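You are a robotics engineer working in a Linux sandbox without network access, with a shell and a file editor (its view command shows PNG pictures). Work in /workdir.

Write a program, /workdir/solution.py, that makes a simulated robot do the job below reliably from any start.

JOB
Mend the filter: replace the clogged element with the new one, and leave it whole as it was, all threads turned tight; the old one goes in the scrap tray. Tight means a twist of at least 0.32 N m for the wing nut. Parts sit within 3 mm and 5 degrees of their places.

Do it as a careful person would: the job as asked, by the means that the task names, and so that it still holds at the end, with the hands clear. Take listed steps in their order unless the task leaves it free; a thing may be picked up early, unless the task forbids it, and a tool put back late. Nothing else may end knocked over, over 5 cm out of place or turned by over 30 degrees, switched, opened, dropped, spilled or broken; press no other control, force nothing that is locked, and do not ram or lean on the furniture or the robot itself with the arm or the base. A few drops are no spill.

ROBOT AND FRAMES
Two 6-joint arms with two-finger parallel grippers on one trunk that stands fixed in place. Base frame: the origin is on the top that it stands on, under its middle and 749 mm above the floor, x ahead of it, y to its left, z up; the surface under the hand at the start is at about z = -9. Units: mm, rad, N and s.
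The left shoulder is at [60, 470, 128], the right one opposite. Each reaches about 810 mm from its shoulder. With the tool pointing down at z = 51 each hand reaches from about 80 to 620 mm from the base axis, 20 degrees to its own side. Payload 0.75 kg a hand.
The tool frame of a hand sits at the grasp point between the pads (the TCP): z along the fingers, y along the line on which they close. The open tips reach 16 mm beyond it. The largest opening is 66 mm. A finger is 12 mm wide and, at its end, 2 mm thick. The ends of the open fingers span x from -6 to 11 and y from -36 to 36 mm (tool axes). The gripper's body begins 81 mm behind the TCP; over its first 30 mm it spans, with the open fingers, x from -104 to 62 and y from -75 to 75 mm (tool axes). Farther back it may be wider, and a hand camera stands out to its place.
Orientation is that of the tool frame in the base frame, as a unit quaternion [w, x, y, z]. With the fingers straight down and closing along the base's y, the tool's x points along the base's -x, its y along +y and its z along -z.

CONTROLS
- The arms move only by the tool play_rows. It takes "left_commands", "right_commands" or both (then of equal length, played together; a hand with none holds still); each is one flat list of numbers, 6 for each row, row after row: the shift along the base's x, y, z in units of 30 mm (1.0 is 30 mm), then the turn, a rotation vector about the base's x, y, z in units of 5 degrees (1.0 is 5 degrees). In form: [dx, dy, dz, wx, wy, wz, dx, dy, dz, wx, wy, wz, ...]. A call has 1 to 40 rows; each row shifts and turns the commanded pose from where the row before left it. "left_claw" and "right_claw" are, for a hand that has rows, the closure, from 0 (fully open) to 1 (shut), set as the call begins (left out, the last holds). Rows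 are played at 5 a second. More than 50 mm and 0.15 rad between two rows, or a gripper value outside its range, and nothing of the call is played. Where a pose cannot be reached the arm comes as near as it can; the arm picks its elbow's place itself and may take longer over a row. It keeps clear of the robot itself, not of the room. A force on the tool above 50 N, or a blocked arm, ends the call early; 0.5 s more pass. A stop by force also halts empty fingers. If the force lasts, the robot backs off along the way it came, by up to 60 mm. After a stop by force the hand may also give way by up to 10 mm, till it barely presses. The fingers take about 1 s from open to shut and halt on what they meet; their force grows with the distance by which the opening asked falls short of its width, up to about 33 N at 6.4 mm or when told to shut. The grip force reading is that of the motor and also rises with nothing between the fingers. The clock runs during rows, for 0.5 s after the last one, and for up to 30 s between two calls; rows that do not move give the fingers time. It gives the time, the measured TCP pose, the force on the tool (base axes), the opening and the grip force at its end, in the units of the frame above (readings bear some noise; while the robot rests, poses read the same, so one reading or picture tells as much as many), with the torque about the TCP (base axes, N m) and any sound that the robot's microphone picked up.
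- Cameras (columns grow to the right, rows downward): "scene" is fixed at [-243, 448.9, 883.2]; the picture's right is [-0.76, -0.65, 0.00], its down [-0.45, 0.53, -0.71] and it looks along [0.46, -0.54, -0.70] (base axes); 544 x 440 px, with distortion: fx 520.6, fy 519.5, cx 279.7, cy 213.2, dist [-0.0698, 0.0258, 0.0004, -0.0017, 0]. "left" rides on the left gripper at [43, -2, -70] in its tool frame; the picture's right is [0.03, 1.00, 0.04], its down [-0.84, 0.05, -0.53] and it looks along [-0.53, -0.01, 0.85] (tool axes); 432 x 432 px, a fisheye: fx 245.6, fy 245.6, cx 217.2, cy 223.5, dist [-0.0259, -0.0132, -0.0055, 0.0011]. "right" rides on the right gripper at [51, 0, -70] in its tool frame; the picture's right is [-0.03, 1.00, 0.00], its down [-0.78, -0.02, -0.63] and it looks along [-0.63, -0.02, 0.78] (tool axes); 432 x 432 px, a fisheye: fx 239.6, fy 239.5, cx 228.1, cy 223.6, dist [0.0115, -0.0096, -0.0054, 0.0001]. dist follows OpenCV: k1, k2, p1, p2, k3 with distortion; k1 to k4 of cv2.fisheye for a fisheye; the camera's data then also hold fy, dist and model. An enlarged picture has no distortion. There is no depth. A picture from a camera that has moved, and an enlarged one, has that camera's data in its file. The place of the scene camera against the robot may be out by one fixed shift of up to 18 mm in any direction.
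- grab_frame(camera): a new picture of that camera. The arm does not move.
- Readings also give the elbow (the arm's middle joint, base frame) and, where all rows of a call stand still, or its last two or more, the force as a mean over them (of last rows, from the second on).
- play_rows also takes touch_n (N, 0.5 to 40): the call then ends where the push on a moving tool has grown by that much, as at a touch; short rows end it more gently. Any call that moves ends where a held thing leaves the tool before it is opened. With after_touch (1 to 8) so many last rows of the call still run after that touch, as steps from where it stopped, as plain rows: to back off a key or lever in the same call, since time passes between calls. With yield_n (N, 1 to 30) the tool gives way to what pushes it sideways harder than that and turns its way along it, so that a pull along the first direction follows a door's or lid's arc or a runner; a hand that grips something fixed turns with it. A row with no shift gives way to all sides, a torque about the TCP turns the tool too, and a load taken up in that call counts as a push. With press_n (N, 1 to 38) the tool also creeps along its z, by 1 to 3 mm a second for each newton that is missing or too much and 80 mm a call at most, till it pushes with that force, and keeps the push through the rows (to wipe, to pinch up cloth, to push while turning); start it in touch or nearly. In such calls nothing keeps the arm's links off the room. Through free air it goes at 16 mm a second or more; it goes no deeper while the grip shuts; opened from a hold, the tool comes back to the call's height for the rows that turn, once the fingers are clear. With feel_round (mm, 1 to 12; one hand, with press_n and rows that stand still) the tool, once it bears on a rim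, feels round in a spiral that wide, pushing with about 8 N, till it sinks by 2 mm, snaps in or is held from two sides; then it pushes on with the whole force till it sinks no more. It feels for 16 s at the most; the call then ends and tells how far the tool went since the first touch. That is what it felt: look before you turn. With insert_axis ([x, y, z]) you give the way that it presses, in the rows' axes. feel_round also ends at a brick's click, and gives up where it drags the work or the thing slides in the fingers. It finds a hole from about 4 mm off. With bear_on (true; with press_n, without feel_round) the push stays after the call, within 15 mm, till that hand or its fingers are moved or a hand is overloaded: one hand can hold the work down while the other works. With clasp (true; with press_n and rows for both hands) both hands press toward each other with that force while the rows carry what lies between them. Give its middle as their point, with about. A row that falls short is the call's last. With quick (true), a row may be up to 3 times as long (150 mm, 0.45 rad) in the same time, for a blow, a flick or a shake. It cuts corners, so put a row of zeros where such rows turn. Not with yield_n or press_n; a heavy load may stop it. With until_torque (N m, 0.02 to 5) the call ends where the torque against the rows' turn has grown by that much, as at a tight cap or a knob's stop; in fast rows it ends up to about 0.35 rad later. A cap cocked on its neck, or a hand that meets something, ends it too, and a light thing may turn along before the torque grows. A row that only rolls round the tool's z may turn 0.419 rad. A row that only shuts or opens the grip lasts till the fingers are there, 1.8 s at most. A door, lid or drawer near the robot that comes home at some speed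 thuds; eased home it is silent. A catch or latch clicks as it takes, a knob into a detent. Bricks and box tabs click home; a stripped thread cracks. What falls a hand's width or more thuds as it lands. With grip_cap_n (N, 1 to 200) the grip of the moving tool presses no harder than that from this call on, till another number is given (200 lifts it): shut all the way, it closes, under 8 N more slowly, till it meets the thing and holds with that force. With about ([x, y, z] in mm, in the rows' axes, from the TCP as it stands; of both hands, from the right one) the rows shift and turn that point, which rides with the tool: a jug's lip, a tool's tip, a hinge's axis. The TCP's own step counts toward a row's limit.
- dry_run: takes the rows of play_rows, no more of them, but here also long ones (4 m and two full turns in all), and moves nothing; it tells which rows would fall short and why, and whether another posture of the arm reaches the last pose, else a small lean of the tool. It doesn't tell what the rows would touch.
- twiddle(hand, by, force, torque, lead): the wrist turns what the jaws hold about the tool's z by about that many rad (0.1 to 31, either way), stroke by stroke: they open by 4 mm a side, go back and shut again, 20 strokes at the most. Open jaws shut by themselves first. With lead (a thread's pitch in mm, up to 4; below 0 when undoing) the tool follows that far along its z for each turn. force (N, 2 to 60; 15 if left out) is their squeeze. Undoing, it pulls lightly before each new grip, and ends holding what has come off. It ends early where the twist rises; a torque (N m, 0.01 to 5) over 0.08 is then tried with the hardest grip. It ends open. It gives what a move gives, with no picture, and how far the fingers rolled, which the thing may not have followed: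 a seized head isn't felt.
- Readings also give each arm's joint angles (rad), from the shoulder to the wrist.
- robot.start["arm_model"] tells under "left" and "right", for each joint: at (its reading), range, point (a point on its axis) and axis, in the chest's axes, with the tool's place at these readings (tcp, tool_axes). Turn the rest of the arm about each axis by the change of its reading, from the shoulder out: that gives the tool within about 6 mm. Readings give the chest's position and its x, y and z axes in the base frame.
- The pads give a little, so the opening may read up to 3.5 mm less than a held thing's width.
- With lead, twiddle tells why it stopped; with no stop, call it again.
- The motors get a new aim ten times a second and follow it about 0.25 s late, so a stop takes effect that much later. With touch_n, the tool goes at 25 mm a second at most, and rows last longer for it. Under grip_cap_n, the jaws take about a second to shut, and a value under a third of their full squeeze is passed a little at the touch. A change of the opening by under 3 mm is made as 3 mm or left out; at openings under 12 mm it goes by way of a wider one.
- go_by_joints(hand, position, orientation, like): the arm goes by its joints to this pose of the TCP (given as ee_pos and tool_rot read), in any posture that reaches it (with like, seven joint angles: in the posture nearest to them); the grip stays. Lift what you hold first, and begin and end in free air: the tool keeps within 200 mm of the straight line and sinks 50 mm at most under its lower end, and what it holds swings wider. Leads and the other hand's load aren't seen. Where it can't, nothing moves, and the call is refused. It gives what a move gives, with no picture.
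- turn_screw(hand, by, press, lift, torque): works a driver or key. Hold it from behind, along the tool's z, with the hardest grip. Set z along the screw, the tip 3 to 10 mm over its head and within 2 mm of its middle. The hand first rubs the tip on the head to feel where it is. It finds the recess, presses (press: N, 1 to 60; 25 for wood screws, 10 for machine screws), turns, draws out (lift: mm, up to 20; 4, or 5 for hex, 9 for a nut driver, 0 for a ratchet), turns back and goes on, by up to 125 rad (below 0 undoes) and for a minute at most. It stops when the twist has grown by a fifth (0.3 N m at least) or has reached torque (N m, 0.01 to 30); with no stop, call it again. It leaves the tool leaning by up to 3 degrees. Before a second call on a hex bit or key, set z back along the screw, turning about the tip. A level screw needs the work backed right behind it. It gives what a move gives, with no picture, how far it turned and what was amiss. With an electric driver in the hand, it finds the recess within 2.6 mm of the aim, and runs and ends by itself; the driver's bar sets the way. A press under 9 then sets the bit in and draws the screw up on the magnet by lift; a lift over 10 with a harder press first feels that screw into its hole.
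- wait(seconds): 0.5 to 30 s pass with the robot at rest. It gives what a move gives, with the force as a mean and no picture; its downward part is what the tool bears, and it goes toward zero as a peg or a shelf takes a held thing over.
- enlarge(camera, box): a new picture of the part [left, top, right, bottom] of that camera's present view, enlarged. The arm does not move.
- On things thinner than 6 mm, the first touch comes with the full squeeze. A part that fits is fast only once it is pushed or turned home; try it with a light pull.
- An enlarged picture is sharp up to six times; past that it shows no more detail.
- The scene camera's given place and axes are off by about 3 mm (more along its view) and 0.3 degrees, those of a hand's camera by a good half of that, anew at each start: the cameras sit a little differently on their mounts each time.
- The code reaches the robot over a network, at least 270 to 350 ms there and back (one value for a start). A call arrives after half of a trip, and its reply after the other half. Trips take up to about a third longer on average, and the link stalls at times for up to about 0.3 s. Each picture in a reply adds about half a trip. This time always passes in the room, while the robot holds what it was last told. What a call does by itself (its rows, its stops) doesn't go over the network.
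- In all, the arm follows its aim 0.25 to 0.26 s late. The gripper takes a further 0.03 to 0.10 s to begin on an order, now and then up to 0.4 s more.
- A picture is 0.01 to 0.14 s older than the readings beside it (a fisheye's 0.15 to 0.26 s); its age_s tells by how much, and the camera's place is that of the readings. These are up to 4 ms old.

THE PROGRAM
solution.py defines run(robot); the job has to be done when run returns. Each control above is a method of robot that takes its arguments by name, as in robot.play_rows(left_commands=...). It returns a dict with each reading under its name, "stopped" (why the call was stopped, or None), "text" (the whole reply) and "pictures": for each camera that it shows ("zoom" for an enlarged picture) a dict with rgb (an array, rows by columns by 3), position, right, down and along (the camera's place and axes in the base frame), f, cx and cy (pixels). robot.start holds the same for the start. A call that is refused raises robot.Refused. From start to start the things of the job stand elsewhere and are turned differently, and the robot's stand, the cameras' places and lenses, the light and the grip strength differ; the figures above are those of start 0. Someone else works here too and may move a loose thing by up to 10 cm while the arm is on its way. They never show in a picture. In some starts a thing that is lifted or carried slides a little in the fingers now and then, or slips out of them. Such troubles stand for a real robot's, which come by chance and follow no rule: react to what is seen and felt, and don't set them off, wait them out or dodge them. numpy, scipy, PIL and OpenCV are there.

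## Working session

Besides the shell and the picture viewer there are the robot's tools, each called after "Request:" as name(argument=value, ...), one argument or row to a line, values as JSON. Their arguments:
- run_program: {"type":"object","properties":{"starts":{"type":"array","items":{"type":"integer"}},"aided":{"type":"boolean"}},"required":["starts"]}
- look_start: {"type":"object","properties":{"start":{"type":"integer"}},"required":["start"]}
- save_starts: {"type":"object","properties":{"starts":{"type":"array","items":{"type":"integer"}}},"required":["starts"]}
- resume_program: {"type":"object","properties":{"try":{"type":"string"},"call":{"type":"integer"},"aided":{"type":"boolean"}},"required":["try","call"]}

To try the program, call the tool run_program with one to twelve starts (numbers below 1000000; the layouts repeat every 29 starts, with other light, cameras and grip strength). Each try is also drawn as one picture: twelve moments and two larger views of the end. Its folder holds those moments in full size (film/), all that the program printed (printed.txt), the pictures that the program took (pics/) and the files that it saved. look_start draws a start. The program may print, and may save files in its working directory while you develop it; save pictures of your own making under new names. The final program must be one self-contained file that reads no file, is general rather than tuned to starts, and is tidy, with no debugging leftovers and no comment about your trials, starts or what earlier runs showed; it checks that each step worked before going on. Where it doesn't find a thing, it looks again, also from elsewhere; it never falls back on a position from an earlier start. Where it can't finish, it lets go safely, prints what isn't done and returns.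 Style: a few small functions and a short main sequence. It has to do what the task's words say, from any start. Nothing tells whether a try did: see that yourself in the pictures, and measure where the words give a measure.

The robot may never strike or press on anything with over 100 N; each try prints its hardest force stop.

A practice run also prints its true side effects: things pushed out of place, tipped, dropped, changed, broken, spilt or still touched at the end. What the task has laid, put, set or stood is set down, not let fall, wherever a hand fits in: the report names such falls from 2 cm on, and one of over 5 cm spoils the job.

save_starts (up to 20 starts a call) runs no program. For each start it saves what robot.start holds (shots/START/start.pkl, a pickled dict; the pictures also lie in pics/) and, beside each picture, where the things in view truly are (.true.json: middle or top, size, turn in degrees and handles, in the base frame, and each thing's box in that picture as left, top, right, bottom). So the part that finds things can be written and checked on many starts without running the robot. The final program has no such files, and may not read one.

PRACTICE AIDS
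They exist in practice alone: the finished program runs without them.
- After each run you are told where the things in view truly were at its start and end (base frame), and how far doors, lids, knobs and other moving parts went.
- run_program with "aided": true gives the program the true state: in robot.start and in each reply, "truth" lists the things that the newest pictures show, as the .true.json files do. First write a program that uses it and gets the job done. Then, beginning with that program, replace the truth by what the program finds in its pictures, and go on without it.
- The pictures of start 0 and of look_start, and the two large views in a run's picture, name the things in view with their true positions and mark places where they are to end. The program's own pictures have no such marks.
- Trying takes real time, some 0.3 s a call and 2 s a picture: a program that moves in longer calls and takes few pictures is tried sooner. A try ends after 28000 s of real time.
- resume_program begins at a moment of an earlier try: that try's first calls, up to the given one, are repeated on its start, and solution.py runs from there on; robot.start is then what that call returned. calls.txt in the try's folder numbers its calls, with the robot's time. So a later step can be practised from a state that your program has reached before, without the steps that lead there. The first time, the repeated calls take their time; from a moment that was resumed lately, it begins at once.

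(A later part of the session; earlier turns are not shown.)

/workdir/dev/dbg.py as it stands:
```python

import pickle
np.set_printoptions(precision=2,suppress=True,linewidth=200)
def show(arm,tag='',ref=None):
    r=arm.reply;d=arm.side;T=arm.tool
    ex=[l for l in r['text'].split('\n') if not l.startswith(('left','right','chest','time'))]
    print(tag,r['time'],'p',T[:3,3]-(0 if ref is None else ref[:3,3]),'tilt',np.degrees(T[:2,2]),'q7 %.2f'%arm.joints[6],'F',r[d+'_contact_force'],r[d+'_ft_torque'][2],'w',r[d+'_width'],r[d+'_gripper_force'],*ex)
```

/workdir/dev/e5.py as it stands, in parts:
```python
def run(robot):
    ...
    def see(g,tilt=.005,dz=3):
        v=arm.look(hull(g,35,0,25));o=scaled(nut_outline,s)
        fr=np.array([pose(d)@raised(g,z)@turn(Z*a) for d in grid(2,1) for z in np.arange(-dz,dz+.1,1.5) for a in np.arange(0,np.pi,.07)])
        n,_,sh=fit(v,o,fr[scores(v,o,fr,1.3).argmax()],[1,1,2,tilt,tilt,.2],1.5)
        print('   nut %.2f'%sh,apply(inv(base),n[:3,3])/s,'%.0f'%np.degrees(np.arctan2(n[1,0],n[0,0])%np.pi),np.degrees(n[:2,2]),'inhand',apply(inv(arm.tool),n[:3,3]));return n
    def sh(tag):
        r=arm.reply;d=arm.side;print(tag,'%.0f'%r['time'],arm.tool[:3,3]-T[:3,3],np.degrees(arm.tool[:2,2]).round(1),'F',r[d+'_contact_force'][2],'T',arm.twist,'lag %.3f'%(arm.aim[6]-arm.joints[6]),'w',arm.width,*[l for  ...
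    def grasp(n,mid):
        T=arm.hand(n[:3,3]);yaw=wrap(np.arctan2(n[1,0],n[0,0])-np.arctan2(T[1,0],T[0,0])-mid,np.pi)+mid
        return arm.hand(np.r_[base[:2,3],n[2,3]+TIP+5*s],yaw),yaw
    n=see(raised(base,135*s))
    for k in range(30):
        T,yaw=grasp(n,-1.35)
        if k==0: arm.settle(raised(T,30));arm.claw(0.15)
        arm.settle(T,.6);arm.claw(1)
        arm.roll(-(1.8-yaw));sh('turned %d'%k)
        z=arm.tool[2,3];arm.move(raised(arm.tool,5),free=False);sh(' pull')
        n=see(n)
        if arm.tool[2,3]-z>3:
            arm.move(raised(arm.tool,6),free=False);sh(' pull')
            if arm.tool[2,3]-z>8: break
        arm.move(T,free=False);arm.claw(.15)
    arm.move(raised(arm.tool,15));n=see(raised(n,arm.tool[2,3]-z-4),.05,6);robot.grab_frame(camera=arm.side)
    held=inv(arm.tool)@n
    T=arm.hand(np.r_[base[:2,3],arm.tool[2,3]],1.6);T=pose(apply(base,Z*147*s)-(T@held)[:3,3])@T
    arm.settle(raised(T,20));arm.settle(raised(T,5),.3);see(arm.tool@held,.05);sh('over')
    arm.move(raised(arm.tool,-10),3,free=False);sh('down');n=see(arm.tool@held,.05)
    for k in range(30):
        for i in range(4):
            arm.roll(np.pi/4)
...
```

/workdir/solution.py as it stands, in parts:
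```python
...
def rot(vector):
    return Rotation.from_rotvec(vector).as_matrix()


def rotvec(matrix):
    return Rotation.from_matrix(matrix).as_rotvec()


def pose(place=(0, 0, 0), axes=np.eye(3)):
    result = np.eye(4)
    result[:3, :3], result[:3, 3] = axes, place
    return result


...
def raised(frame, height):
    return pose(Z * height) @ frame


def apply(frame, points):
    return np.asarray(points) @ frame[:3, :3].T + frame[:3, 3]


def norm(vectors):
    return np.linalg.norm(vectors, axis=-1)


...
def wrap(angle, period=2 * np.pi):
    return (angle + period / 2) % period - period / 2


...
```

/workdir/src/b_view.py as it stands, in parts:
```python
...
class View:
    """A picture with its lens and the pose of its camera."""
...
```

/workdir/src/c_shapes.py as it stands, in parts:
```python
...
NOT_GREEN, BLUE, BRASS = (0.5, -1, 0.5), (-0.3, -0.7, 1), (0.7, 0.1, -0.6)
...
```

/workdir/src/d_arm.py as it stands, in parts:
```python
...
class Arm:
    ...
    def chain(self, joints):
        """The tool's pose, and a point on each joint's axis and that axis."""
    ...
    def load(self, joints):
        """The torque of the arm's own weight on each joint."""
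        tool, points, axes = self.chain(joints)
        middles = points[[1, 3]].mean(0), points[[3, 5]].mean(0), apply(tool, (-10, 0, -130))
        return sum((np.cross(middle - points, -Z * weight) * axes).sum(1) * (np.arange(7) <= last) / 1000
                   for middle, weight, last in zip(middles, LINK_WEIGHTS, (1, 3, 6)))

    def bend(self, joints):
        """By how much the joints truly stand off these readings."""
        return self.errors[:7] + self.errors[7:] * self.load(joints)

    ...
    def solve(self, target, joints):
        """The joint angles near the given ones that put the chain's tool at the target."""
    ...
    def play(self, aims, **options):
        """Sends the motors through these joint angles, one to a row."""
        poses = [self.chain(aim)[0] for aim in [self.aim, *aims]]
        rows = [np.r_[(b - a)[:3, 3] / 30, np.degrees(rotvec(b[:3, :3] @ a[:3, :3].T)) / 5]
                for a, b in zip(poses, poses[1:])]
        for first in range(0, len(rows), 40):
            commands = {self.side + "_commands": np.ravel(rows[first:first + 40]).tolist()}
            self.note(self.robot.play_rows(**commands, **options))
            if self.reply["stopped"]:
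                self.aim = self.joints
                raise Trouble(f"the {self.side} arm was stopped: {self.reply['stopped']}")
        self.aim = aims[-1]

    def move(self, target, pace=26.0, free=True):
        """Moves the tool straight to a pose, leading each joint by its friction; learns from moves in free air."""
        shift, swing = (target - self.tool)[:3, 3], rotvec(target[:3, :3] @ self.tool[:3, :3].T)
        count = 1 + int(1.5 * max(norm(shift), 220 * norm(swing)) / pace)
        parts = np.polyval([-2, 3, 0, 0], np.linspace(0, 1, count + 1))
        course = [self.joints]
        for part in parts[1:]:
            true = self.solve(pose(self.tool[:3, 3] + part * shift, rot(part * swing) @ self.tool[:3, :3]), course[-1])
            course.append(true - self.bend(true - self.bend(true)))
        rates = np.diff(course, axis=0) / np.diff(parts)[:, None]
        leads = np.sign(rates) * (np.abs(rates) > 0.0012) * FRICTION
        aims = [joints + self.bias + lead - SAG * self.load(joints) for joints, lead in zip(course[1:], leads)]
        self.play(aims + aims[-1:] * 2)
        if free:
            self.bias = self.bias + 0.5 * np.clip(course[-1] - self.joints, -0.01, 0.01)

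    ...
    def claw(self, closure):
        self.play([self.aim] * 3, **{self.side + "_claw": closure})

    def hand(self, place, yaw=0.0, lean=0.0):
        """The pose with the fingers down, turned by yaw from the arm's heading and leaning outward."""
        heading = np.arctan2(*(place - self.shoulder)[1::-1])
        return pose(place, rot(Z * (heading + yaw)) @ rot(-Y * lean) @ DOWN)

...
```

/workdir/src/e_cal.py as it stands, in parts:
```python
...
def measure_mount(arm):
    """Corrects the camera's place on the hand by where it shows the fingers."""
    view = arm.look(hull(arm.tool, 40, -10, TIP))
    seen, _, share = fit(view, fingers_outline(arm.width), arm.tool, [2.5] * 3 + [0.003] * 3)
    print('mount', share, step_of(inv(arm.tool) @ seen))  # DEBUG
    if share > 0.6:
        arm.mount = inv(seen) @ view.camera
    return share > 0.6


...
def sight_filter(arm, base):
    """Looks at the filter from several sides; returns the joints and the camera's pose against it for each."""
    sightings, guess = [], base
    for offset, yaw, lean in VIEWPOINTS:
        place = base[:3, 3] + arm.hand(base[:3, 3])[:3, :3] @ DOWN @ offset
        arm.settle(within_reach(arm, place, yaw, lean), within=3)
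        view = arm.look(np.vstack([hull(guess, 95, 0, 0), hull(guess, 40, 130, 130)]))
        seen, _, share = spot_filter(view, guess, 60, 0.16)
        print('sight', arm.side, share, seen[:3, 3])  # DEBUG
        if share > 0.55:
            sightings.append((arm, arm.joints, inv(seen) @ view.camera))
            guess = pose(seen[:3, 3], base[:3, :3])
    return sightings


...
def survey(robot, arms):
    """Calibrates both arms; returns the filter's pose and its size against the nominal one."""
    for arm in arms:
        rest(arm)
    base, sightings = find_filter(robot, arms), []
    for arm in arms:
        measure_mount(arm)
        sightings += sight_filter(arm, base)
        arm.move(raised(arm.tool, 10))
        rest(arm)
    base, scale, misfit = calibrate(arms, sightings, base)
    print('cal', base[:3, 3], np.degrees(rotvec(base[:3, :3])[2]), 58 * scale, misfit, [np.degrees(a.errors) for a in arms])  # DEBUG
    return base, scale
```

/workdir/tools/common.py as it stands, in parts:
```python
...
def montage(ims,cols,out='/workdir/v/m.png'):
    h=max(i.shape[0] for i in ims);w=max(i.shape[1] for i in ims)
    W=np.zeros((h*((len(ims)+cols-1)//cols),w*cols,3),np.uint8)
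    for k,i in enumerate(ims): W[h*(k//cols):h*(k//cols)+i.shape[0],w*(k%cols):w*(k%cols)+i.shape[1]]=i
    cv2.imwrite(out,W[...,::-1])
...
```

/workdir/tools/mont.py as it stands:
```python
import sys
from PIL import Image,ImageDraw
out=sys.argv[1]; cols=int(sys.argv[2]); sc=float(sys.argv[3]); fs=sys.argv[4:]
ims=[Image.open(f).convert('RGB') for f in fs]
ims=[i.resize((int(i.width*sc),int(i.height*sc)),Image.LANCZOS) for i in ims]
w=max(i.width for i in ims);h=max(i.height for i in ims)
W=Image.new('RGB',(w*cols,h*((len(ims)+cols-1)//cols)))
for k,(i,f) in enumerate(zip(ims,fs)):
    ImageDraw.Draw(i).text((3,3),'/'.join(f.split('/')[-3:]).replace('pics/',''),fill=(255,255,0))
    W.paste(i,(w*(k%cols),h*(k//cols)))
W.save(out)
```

```bash
cd /workdir && python3 - <<'E'
s=open('src/d_arm.py').read()
s=s.replace('''        poses = [self.chain(aim)[0] for aim in [self.aim, *aims]]
        rows = [np.r_[(b - a)[:3, 3] / 30, np.degrees(rotvec(b[:3, :3] @ a[:3, :3].T)) / 5]
                for a, b in zip(poses, poses[1:])]
''','''        poses, rows = [self.chain(aim)[0] for aim in [self.aim, *aims]], []
        for a, b in zip(poses, poses[1:]):
            row = np.r_[(b - a)[:3, 3] / 30, np.degrees(rotvec(b[:3, :3] @ a[:3, :3].T)) / 5]
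            count = 1 + int(max(norm(row[:3]), norm(row[3:])) / 1.65)
            rows += [row / count] * count
''')
open('src/d_arm.py','w').write(s)
s=open('dev/e5.py').read()
s=s.replace("    n=see(raised(base,135*s))","    arm.move(arm.hand(apply(base,Z*230)));n=see(raised(base,135*s))")
s=s.replace("arm.move(T,free=False);arm.claw(.15)","arm.move(arm.tool,free=False);arm.claw(.15)")
open('dev/e5.py','w').write(s)
s=open('src/e_cal.py').read()
s=s.replace("        print('sight', arm.side, share, seen[:3, 3])  # DEBUG\n","        share > 0.55 or print('sight', arm.side, share, seen[:3, 3])  # DEBUG\n")
s=s.replace("    print('mount', share,","    share > 0.8 or print('mount', share,")
s=s.replace("np.degrees(rotvec(base[:3, :3])[2]), 58 * scale, misfit, [np.degrees(a.errors) for a in arms])","np.round([58 * scale, misfit], 2))")
open('src/e_cal.py','w').write(s)
E
cat src/*.py dev/dbg.py dev/e5.py > solution.py
```

```text
(no output)
```

Request:
run_program(
  starts=[16],
)

```text
start 16: the program ran to its end; ended at 1275 s after 309 calls; force stops 0; side effects: the hand isn't clear of us filter cover; picture: runs/010_start16/film.png
truly, at the start (base frame, mm): new element middle [155.0, -274.0, 28.0], turned -106.0 degrees; sight ring middle [235.0, -138.0, 108.0], turned -88.0 degrees; filter cover middle [235.0, -138.0, 128.0], turned -88.0 degrees; wing nut middle [235.0, -138.0, 148.0], turned -88.0 degrees; clogged element middle [235.0, -138.0, 65.0], turned -88.0 degrees; scrap tray top [209.0, 155.0, 3.0], turned -84.0 degrees; diesel filter box middle [577.0, 419.0, 34.0], turned -112.0 degrees; diesel filter box middle [581.0, 539.0, 34.0], turned -100.0 degrees; leaflet middle [492.0, -68.0, 123.0], turned -101.0 degrees
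truly, at the end (base frame, mm): new element middle [155.0, -274.0, 28.0], turned -106.0 degrees; sight ring middle [234.0, -138.0, 108.0], turned 94.0 degrees; filter cover middle [234.0, -139.0, 128.0], turned 111.0 degrees; wing nut middle [235.0, -138.0, 148.0], turned -61.0 degrees; clogged element middle [236.0, -137.0, 65.0], turned -50.0 degrees; scrap tray top [209.0, 155.0, 3.0], turned -84.0 degrees; scrap tray middle [209.0, 155.0, 16.0], turned -84.0 degrees; leaflet middle [492.0, -68.0, 123.0], turned -101.0 degrees; diesel filter box middle [577.0, 419.0, 34.0], turned -112.0 degrees
w 43.3
   nut 0.83 [  0.95  -0.43 136.09] 148 [-0.15  0.11] inhand [-0.7   0.   27.41]
turned 6 623 [-1.1  -1.75  8.57] [0.7 1.3] F -0.8 T -0.03 lag -5.409 w 43.3
 pull 624 [-1.09 -1.74  8.58] [0.8 1.3] F 0.5 T -0.12 lag -0.362 w 43.3
   nut 0.86 [  0.81  -0.49 136.17] 148 [-0.18  0.15] inhand [ 0.3   0.03 29.64]
turned 7 714 [ 1.53  2.49 -2.78] [ 0.3 -0.1] F 1.8 T -0.06 lag -5.464 w 41.6
 pull 715 [ 1.52  2.49 -2.79] [0.3 0.1] F 1.0 T -0.05 lag -0.420 w 41.6
   nut 0.81 [  1.14  -0.78 135.97] 148 [-0.15  0.1 ] inhand [-4.41 -0.03 18.52]
turned 8 806 [ 1.23  1.58 -1.61] [0.4 0.4] F -0.5 T -0.13 lag -5.527 w 41.9
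 pull 807 [ 1.14  1.59 -1.6 ] [0.5 0.3] F -0.4 T -0.06 lag -0.481 w 41.9
   nut 0.80 [  1.18  -0.64 136.13] 148 [-0.12  0.1 ] inhand [-3.49 -0.04 19.33]
turned 9 896 [ 1.71  2.5  -2.1 ] [0.7 0.8] F 0.1 T -0.16 lag -5.590 w 16.3
 pull 897 [ 1.71  2.5  -2.09] [0.9 0.8] F 1.0 T 0.03 lag -0.540 w 16.3
   nut 0.76 [  0.98  -0.53 135.76] 32 [0.09 0.05] inhand [-4.54 -0.07 19.33]
turned 10 1046 [-1.38  6.97 -4.4 ] [0.7 1.7] F -0.1 T -0.08 lag -5.642 w 26.3
 pull 1047 [-1.27  7.28 -4.4 ] [1.1 1.8] F 0.9 T 0.04 lag -0.602 w 25.9
   nut 0.63 [  1.09  -0.58 135.84] 115 [ 0.11 -0.14] inhand [-7.4   5.06 16.38]
turned 11 1113 [ 7.07 10.79 -4.24] [2.1 3.7] F 1.3 T -0.01 lag -5.706 w 2.9
 pull 1114 [ 7.07 10.79 -4.25] [2.2 3.8] F -0.4 T -0.12 lag -0.659 w 2.9
   nut 0.47 [  1.43  -0.67 135.58] 59 [ 0.12 -0.02] inhand [-15.75   0.18  15.99]
turned 12 1182 [-20.17   6.86   8.17] [-16.8 -13.2] F 20.5 T -0.2 lag -0.516 w 0.0
 pull 1184 [-33.5    0.6   26.26] [-26.5 -22.4] F -3.0 T -0.1 lag -0.356 w 0.0
   nut 0.82 [  0.94  -0.21 135.51] 119 [ 0.02 -0.03] inhand [52.52 -8.96 22.95]
 pull 1186 [-36.95 -18.89  43.12] [-28.3 -29. ] F 0.0 T -0.12 lag -0.199 w 0.0
   nut 0.19 [  2.04  -0.99 165.25] 12 [0.25 6.04] inhand [52.11 -1.27 -2.4 ]
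   nut 0.11 [-22.55 -15.37 125.65] 39 [-23.82  25.93] inhand [51.05 -3.13 -2.83]
over 1259 [-10.44  31.49 -21.28] [ -9.2 -10.7] F 0.7 T -0.12 lag -0.968 w 0.0
down 1262 [ -9.03  66.68 -50.81] [-22.9 -18.1] F -1.0 T 0.04 lag -0.844 w 0.0
   nut 0.06 [-47.48 -18.71  96.96] 19 [-11.14  37.13] inhand [53.31  0.76 -3.33]
on 0 1267 [ -4.61  69.45 -59.71] [-34.2   2.4] F -3.8 T 1.18 lag -0.616 w 0.0
   nut 0.15 [-46.53 -18.59  94.18] 76 [-11.11  37.14] inhand [ 10.94 -45.78 -26.94]
 tight 1269 [ -1.67  69.69 -59.74] [-33.8   3.2] F -3.4 T 1.68 lag -0.603 w 0.0
   nut 0.16 [-44.49 -17.9   90.1 ] 138 [-11.18  37.1 ] inhand [  7.25 -80.44  -5.1 ]
```

```bash
cd /workdir && head -14 runs/010_start16/printed.txt; sed -n 40,60p runs/010_start16/calls.txt | tr '\n' ';'
```

```text
cal [ 229.07 -134.79   -4.32] [59.43  0.8 ]
   nut 0.94 [  0.1    0.15 133.74] 92 [0.25 0.12] inhand [ 0.29 -1.2  92.91]
turned 0 101 [ 0.51 -0.95  1.73] [0.1 0. ] F 1.8 T -0.14 lag -0.006 w 16.1
 pull 103 [ 0.52 -0.96  1.94] [-0.2 -0.2] F -17.2 T 0.01 lag 0.001 w 16.2
   nut 0.79 [  0.6   -0.79 135.87] 136 [ 0.01 -0.02] inhand [-1.28 -0.08 20.88]
turned 1 188 [-0.1  -0.73 -0.15] [ 0.3 -0.2] F 0.1 T -0.05 lag -5.104 w 42.1
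 pull 189 [-0.1  -0.73 -0.15] [ 0.4 -0.2] F 1.1 T -0.13 lag -0.060 w 42.1
   nut 0.79 [  1.26  -0.43 136.2 ] 135 [-0.1  -0.02] inhand [-0.66 -0.08 20.64]
turned 2 270 [-0.78 -1.64 -7.07] [-0.3 -1.3] F 0.2 T 0.1 lag -5.165 w 39.9
 pull 271 [-0.78 -1.63 -7.07] [-0.  -1.3] F 0.3 T -0.05 lag -0.122 w 39.9
   nut 0.74 [  1.33  -0.72 135.94] 135 [-0.11  0.07] inhand [ 0.54 -0.21 14.31]
turned 3 352 [ 0.76  1.08 -1.52] [ 0.2 -0.3] F -0.4 T 0.08 lag -5.225 w 41.9
 pull 353 [ 0.77  1.08 -1.61] [ 0.3 -0.3] F 1.1 T -0.03 lag -0.183 w 41.9
   nut 0.78 [  0.98  -0.51 136.4 ] 147 [-0.12  0.11] inhand [-2.41 -0.07 19.05]
40 93.7 s play_rows;41 101.2 s play_rows;42 102.7 s play_rows;43 103.0 s enlarge;44 104.8 s play_rows;45 106.7 s play_rows;46 111.0 s play_rows;47 117.7 s play_rows;48 124.4 s play_rows;49 131.1 s play_rows;50 137.8 s play_rows;51 144.4 s play_rows;52 151.2 s play_rows;53 157.8 s play_rows;54 164.5 s play_rows;55 171.2 s play_rows;56 177.9 s play_rows;57 184.6 s play_rows;58 186.4 s play_rows;59 187.5 s play_rows;60 188.6 s play_rows;
```

```bash
cd /workdir && python3 - <<'E'
s=open('src/d_arm.py').read()
a=s.index("    def move(");b=s.index("        rates = ")
s=s[:a]+'''    def course(self, target, pace):
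        """The joint readings along the straight way to a pose, and the share of the way at each."""
        roll = wrap(self.solve(target, self.joints)[6]) - self.joints[6]
        shift = (target - self.tool)[:3, 3]
        swing = rotvec(target[:3, :3] @ rot(-Z * roll) @ self.tool[:3, :3].T)
        count = 1 + int(1.5 * max(norm(shift), 200 * norm(swing + roll * target[:3, 2])) / pace)
        parts, course = np.polyval([-2, 3, 0, 0], np.linspace(0, 1, count + 1)), [self.joints]
        for part in parts[1:]:
            axes = rot(part * swing) @ self.tool[:3, :3] @ rot(Z * part * roll)
            true = self.solve(pose(self.tool[:3, 3] + part * shift, axes), course[-1])
            course.append(true - self.bend(true - self.bend(true)))
        return np.clip(course, *self.model["range"].T), parts

    def move(self, target, pace=26.0, free=True):
        """Moves the tool to a pose, leading each joint by its friction; learns from moves in free air."""
        course, parts = self.course(target, pace)
'''+s[b:]
open('src/d_arm.py','w').write(s)
E
cat src/*.py dev/dbg.py dev/e5.py > solution.py
```

```text
(no output)
```

Request:
run_program(
  starts=[16],
)

```text
start 16: the program crashed; ended at 488 s after 192 calls; force stops 0; side effects: us filter nut is still touched; picture: runs/011_start16/film.png
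truly, at the start (base frame, mm): new element middle [155.0, -274.0, 28.0], turned -106.0 degrees; sight ring middle [235.0, -138.0, 108.0], turned -88.0 degrees; filter cover middle [235.0, -138.0, 128.0], turned -88.0 degrees; wing nut middle [235.0, -138.0, 148.0], turned -88.0 degrees; clogged element middle [235.0, -138.0, 65.0], turned -88.0 degrees; scrap tray top [209.0, 155.0, 3.0], turned -84.0 degrees; diesel filter box middle [577.0, 419.0, 34.0], turned -112.0 degrees; diesel filter box middle [581.0, 539.0, 34.0], turned -100.0 degrees; leaflet middle [492.0, -68.0, 123.0], turned -101.0 degrees
truly, at the end (base frame, mm): new element middle [155.0, -274.0, 28.0], turned -106.0 degrees; sight ring middle [235.0, -138.0, 108.0], turned -88.0 degrees; filter cover middle [235.0, -138.0, 128.0], turned -88.0 degrees; wing nut middle [235.0, -138.0, 156.0], turned 45.0 degrees; clogged element middle [235.0, -138.0, 65.0], turned -88.0 degrees; scrap tray top [209.0, 155.0, 3.0], turned -84.0 degrees; leaflet middle [492.0, -68.0, 123.0], turned -101.0 degrees; scrap tray middle [209.0, 155.0, 16.0], turned -84.0 degrees; diesel filter box middle [577.0, 419.0, 34.0], turned -112.0 degrees
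0.77 [  0.41  -1.13 141.06] 165 [0.38 0.35] inhand [-0.83  0.04 22.48]
turned 11 370 [-0.7  -0.74  1.26] [0.3 0.1] F 0.9 T -0.16 lag -0.011 w 16.1
 pull 371 [-0.7  -0.74  1.36] [0.3 0.1] F -12.9 T -0.2 lag -0.004 w 16.1
   nut 0.77 [  0.6   -1.07 141.94] 166 [0.39 0.4 ] inhand [-0.49  0.06 21.57]
turned 12 395 [ 0.08 -0.14 -0.74] [ 0.1 -0. ] F 4.9 T -0.18 lag -0.013 w 16.8
 pull 396 [ 0.4  -0.33  3.84] [0.2 0.2] F -4.5 T 0.04 lag -0.006 w 16.8
   nut 0.75 [  0.11  -0.61 146.45] 166 [0.44 0.28] inhand [-1.08  0.13 20.33]
 pull 398 [ 0.02 -0.73  9.23] [0.2 0.3] F -4.2 T 0.03 lag -0.007 w 16.8
   nut 0.76 [  0.7   -1.32 166.85] 166 [ 0.74 -0.08] inhand [-1.23  0.12 20.43]
   nut 0.74 [  0.14   0.71 152.39] 155 [-0.12  0.44] inhand [-0.66  0.03 19.98]
over 412 [0.14 0.07 5.06] [ 0.1 -0.1] F -0.2 T 0.04 lag -0.006 w 16.8
down 415 [ 0.01  0.47 -0.48] [0.2 0.4] F 13.4 T -0.05 lag -0.007 w 16.8
   nut 0.74 [ -0.54   0.31 146.64] 155 [ 0.21 -0.14] inhand [-1.01  0.06 20.33]
on 0 424 [-1.43 -0.01 -5.46] [-0.6 -0.1] F 2.1 T 0.18 lag 0.016 w 16.7
   nut 0.64 [  0.7    0.18 142.2 ] 158 [ 0.31 -0.06] inhand [-0.72  0.03 19.87]
 pull 426 [-1.34 -0.03 -5.19] [-1.  0.] F -19.9 T -0.11 lag -0.002 w 16.7
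on 1 451 [-0.44 -0.42 -0.11] [-0.3 -0.3] F 0.5 T 0.19 lag 0.010 w 16.3
   nut 0.65 [  0.88   0.35 142.29] 157 [0.43 0.05] inhand [-1.01 -0.02 20.91]
 pull 453 [-0.35 -0.44 -0.02] [-0.7 -0.3] F -19.2 T -0.13 lag -0.004 w 16.3
on 2 480 [ 0.15 -0.21  1.77] [-0.3 -0. ] F -0.6 T 0.15 lag 0.006 w 16.5
   nut 0.71 [  0.75   1.05 144.88] 153 [0.45 0.  ] inhand [-1.18 -0.05 20.23]
 pull 482 [-1.03 -0.74  6.35] [-0.7  0.1] F -4.2 T -0.05 lag -0.003 w 16.5
Traceback (most recent call last):
  File "solution.py", line 550, in run
    arm.move(raised(arm.tool,5),free=False);sh(' pull');arm.move(raised(T,-3),free=False)
                                                        ~~~~~~~~^^^^^^^^^^^^^^^^^^^^^^^^^
  File "solution.py", line 342, in move
    self.play(aims + aims[-1:] * 2)
    ~~~~~~~~~^^^^^^^^^^^^^^^^^^^^^^
  File "solution.py", line 320, in play
    raise Trouble(f"the {self.side} arm was stopped: {self.reply['stopped']}")
<run_path>.Trouble: the right arm was stopped: stopped in row 25 (right hand): the arm was blocked; the commanded pose is now the measured one
```

```bash
cd /workdir && head -37 runs/011_start16/printed.txt | grep -v pull; cd runs/011_start16/pics; ls *.png | tail -n 11 | tr '\n' ' '; python3 /workdir/tools/mont.py /workdir/v/m.png 4 0.8 $(ls *zoom.png | tail -n 8)
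```

```text
cal [ 228.95 -134.16   -3.04] [59.33  0.64]
   nut 0.97 [ -0.18   0.19 133.75] 92 [0.22 0.15] inhand [ 0.06 -0.76 93.2 ]
turned 0 101 [ 0.77 -1.03  0.63] [ 0.1 -0. ] F 7.2 T -0.11 lag -0.009 w 16.3
   nut 0.83 [  0.63  -0.43 135.3 ] 135 [-0.09 -0.01] inhand [-1.26 -0.07 20.36]
turned 1 126 [-0.03 -0.54  2.34] [0.1 0.1] F 1.0 T -0.15 lag -0.013 w 15.5
   nut 0.76 [  0.25  -1.04 135.84] 165 [-0.08  0.07] inhand [-1.11 -0.02 23.  ]
turned 2 150 [ 0.36 -0.45 -0.8 ] [-0.3 -0.2] F 2.1 T -0.14 lag -0.014 w 16.8
   nut 0.79 [  0.24  -1.04 136.16] 166 [0.01 0.21] inhand [-1.2  -0.03 20.21]
turned 3 172 [-0.22 -0.63  0.97] [0.3 0.1] F 0.6 T -0.15 lag -0.023 w 16.2
   nut 0.77 [  0.42  -1.08 137.11] 166 [0.04 0.31] inhand [-0.97  0.01 21.3 ]
turned 4 197 [ 0.48 -0.63 -0.57] [ 0.  -0.4] F 0.1 T -0.12 lag -0.011 w 16.8
   nut 0.77 [  0.35  -0.97 137.56] 166 [0.08 0.32] inhand [-1.52  0.01 20.17]
turned 5 219 [-0.24 -0.84  0.47] [0.1 0.7] F 0.6 T -0.14 lag -0.006 w 16.4
   nut 0.77 [  0.47  -0.94 138.26] 166 [0.2  0.38] inhand [-0.7   0.09 20.97]
turned 6 243 [-0.04 -1.06  1.04] [-0.2  0.7] F 1.0 T -0.14 lag -0.010 w 16.1
   nut 0.75 [  0.79  -0.76 139.07] 166 [0.24 0.51] inhand [-0.48  0.11 21.5 ]
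turned 7 269 [ 0.38 -0.74  0.48] [-0. -0.] F 0.3 T -0.13 lag -0.013 w 16.3
   nut 0.79 [  0.39  -1.06 139.51] 166 [0.25 0.45] inhand [-1.37  0.07 21.24]
turned 8 293 [ 0.08 -0.75  2.1 ] [-0.1  0.3] F 0.1 T -0.2 lag -0.010 w 15.6
   nut 0.77 [  0.56  -0.78 140.25] 166 [0.27 0.46] inhand [-0.81  0.09 22.56]
turned 9 319 [-0.11 -0.45 -0.79] [-0.1 -0.3] F 5.8 T -0.16 lag -0.017 w 16.8
   nut 0.76 [  0.32  -1.15 140.44] 166 [0.29 0.42] inhand [-1.04  0.07 20.33]
turned 10 346 [-0.3  -0.55  1.9 ] [-0.1 -0.2] F 4.4 T -0.19 lag -0.019 w 15.9
   nut 0.77 [  0.41  -1.13 141.06] 165 [0.38 0.35] inhand [-0.83  0.04 22.48]
turned 11 370 [-0.7  -0.74  1.26] [0.3 0.1] F 0.9 T -0.16 lag -0.011 w 16.1
152_zoom.png 164_zoom.png 173_zoom.png 183_zoom.png 186_zoom.png 187_right.png 196_zoom.png 198_zoom.png 203_zoom.png 215_zoom.png 228_zoom.png 
```

View /workdir/v/m.png

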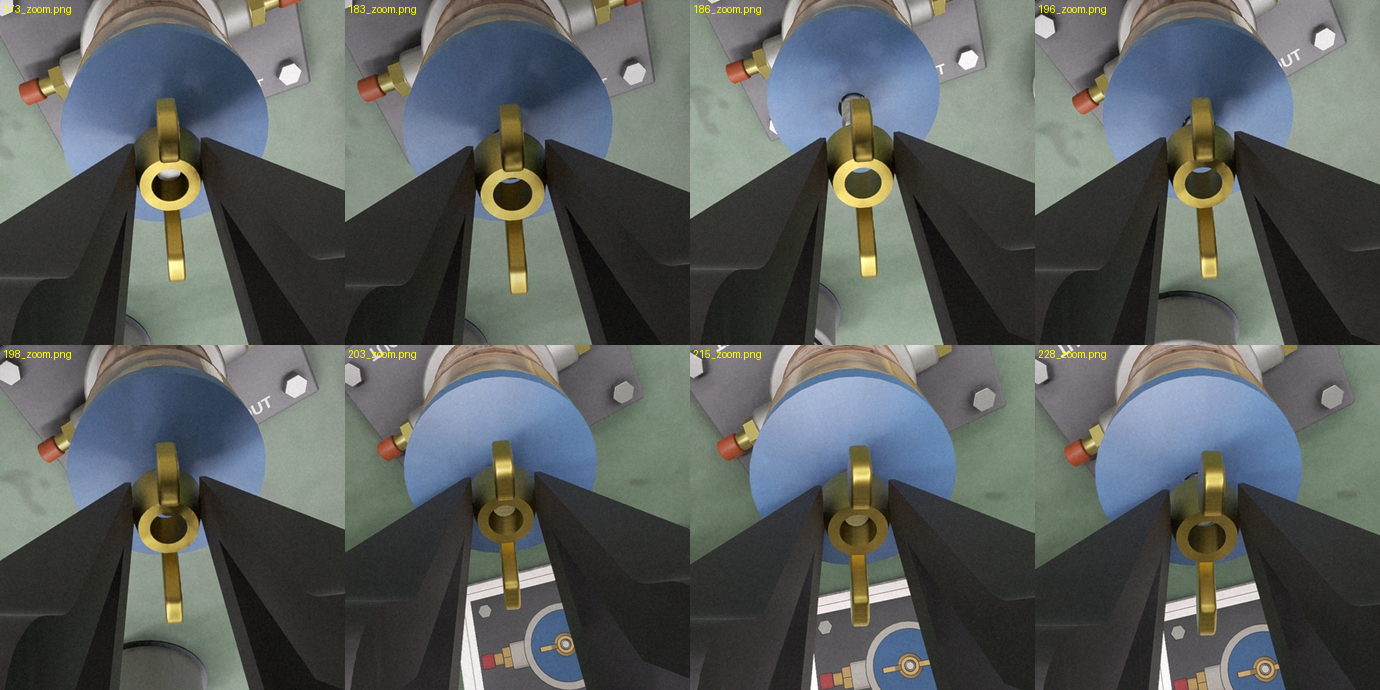

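```bash
cd /workdir
cat > tools/green.py <<'E'
from common import *
ims=[]
for s in range(40):
    st=pickle.load(open(f'/workdir/shots/{s}/start.pkl','rb'))
    for c in('right','left'):
        v=View(st['pictures'][c]);im=v.image;g=-(im@NOT_GREEN)/(im.mean(-1)+20)
        if c=='right' and s<24: ims.append(cv2.resize(np.hstack([v.lens['rgb'],cv2.applyColorMap(np.clip((g+.1)/.4*255,0,255).astype(np.uint8),cv2.COLORMAP_JET)[...,::-1]]),None,fx=.42,fy=.42))
        t=g[40:200,80:350];print('%.2f'%np.percentile(t,75),end=' ')
montage(ims,4)
E
cd tools && python3 green.py
```

```text
0.12 0.17 0.15 0.16 0.17 0.21 0.18 0.16 0.15 0.13 0.12 0.05 0.15 0.10 0.18 0.16 0.14 0.23 0.15 0.18 0.15 0.11 0.23 0.25 0.14 0.10 0.12 0.13 0.22 0.22 0.15 0.18 0.11 0.10 0.14 0.11 0.16 0.10 0.15 0.13 0.09 0.14 0.18 0.13 0.21 0.14 0.23 0.12 0.19 0.16 0.12 0.22 0.14 0.19 0.11 0.11 0.15 0.07 0.16 0.24 0.17 0.14 0.19 0.10 0.14 0.16 0.15 0.08 0.18 0.09 0.20 0.18 0.19 0.14 0.18 0.14 0.10 0.19 0.12 0.07 
```

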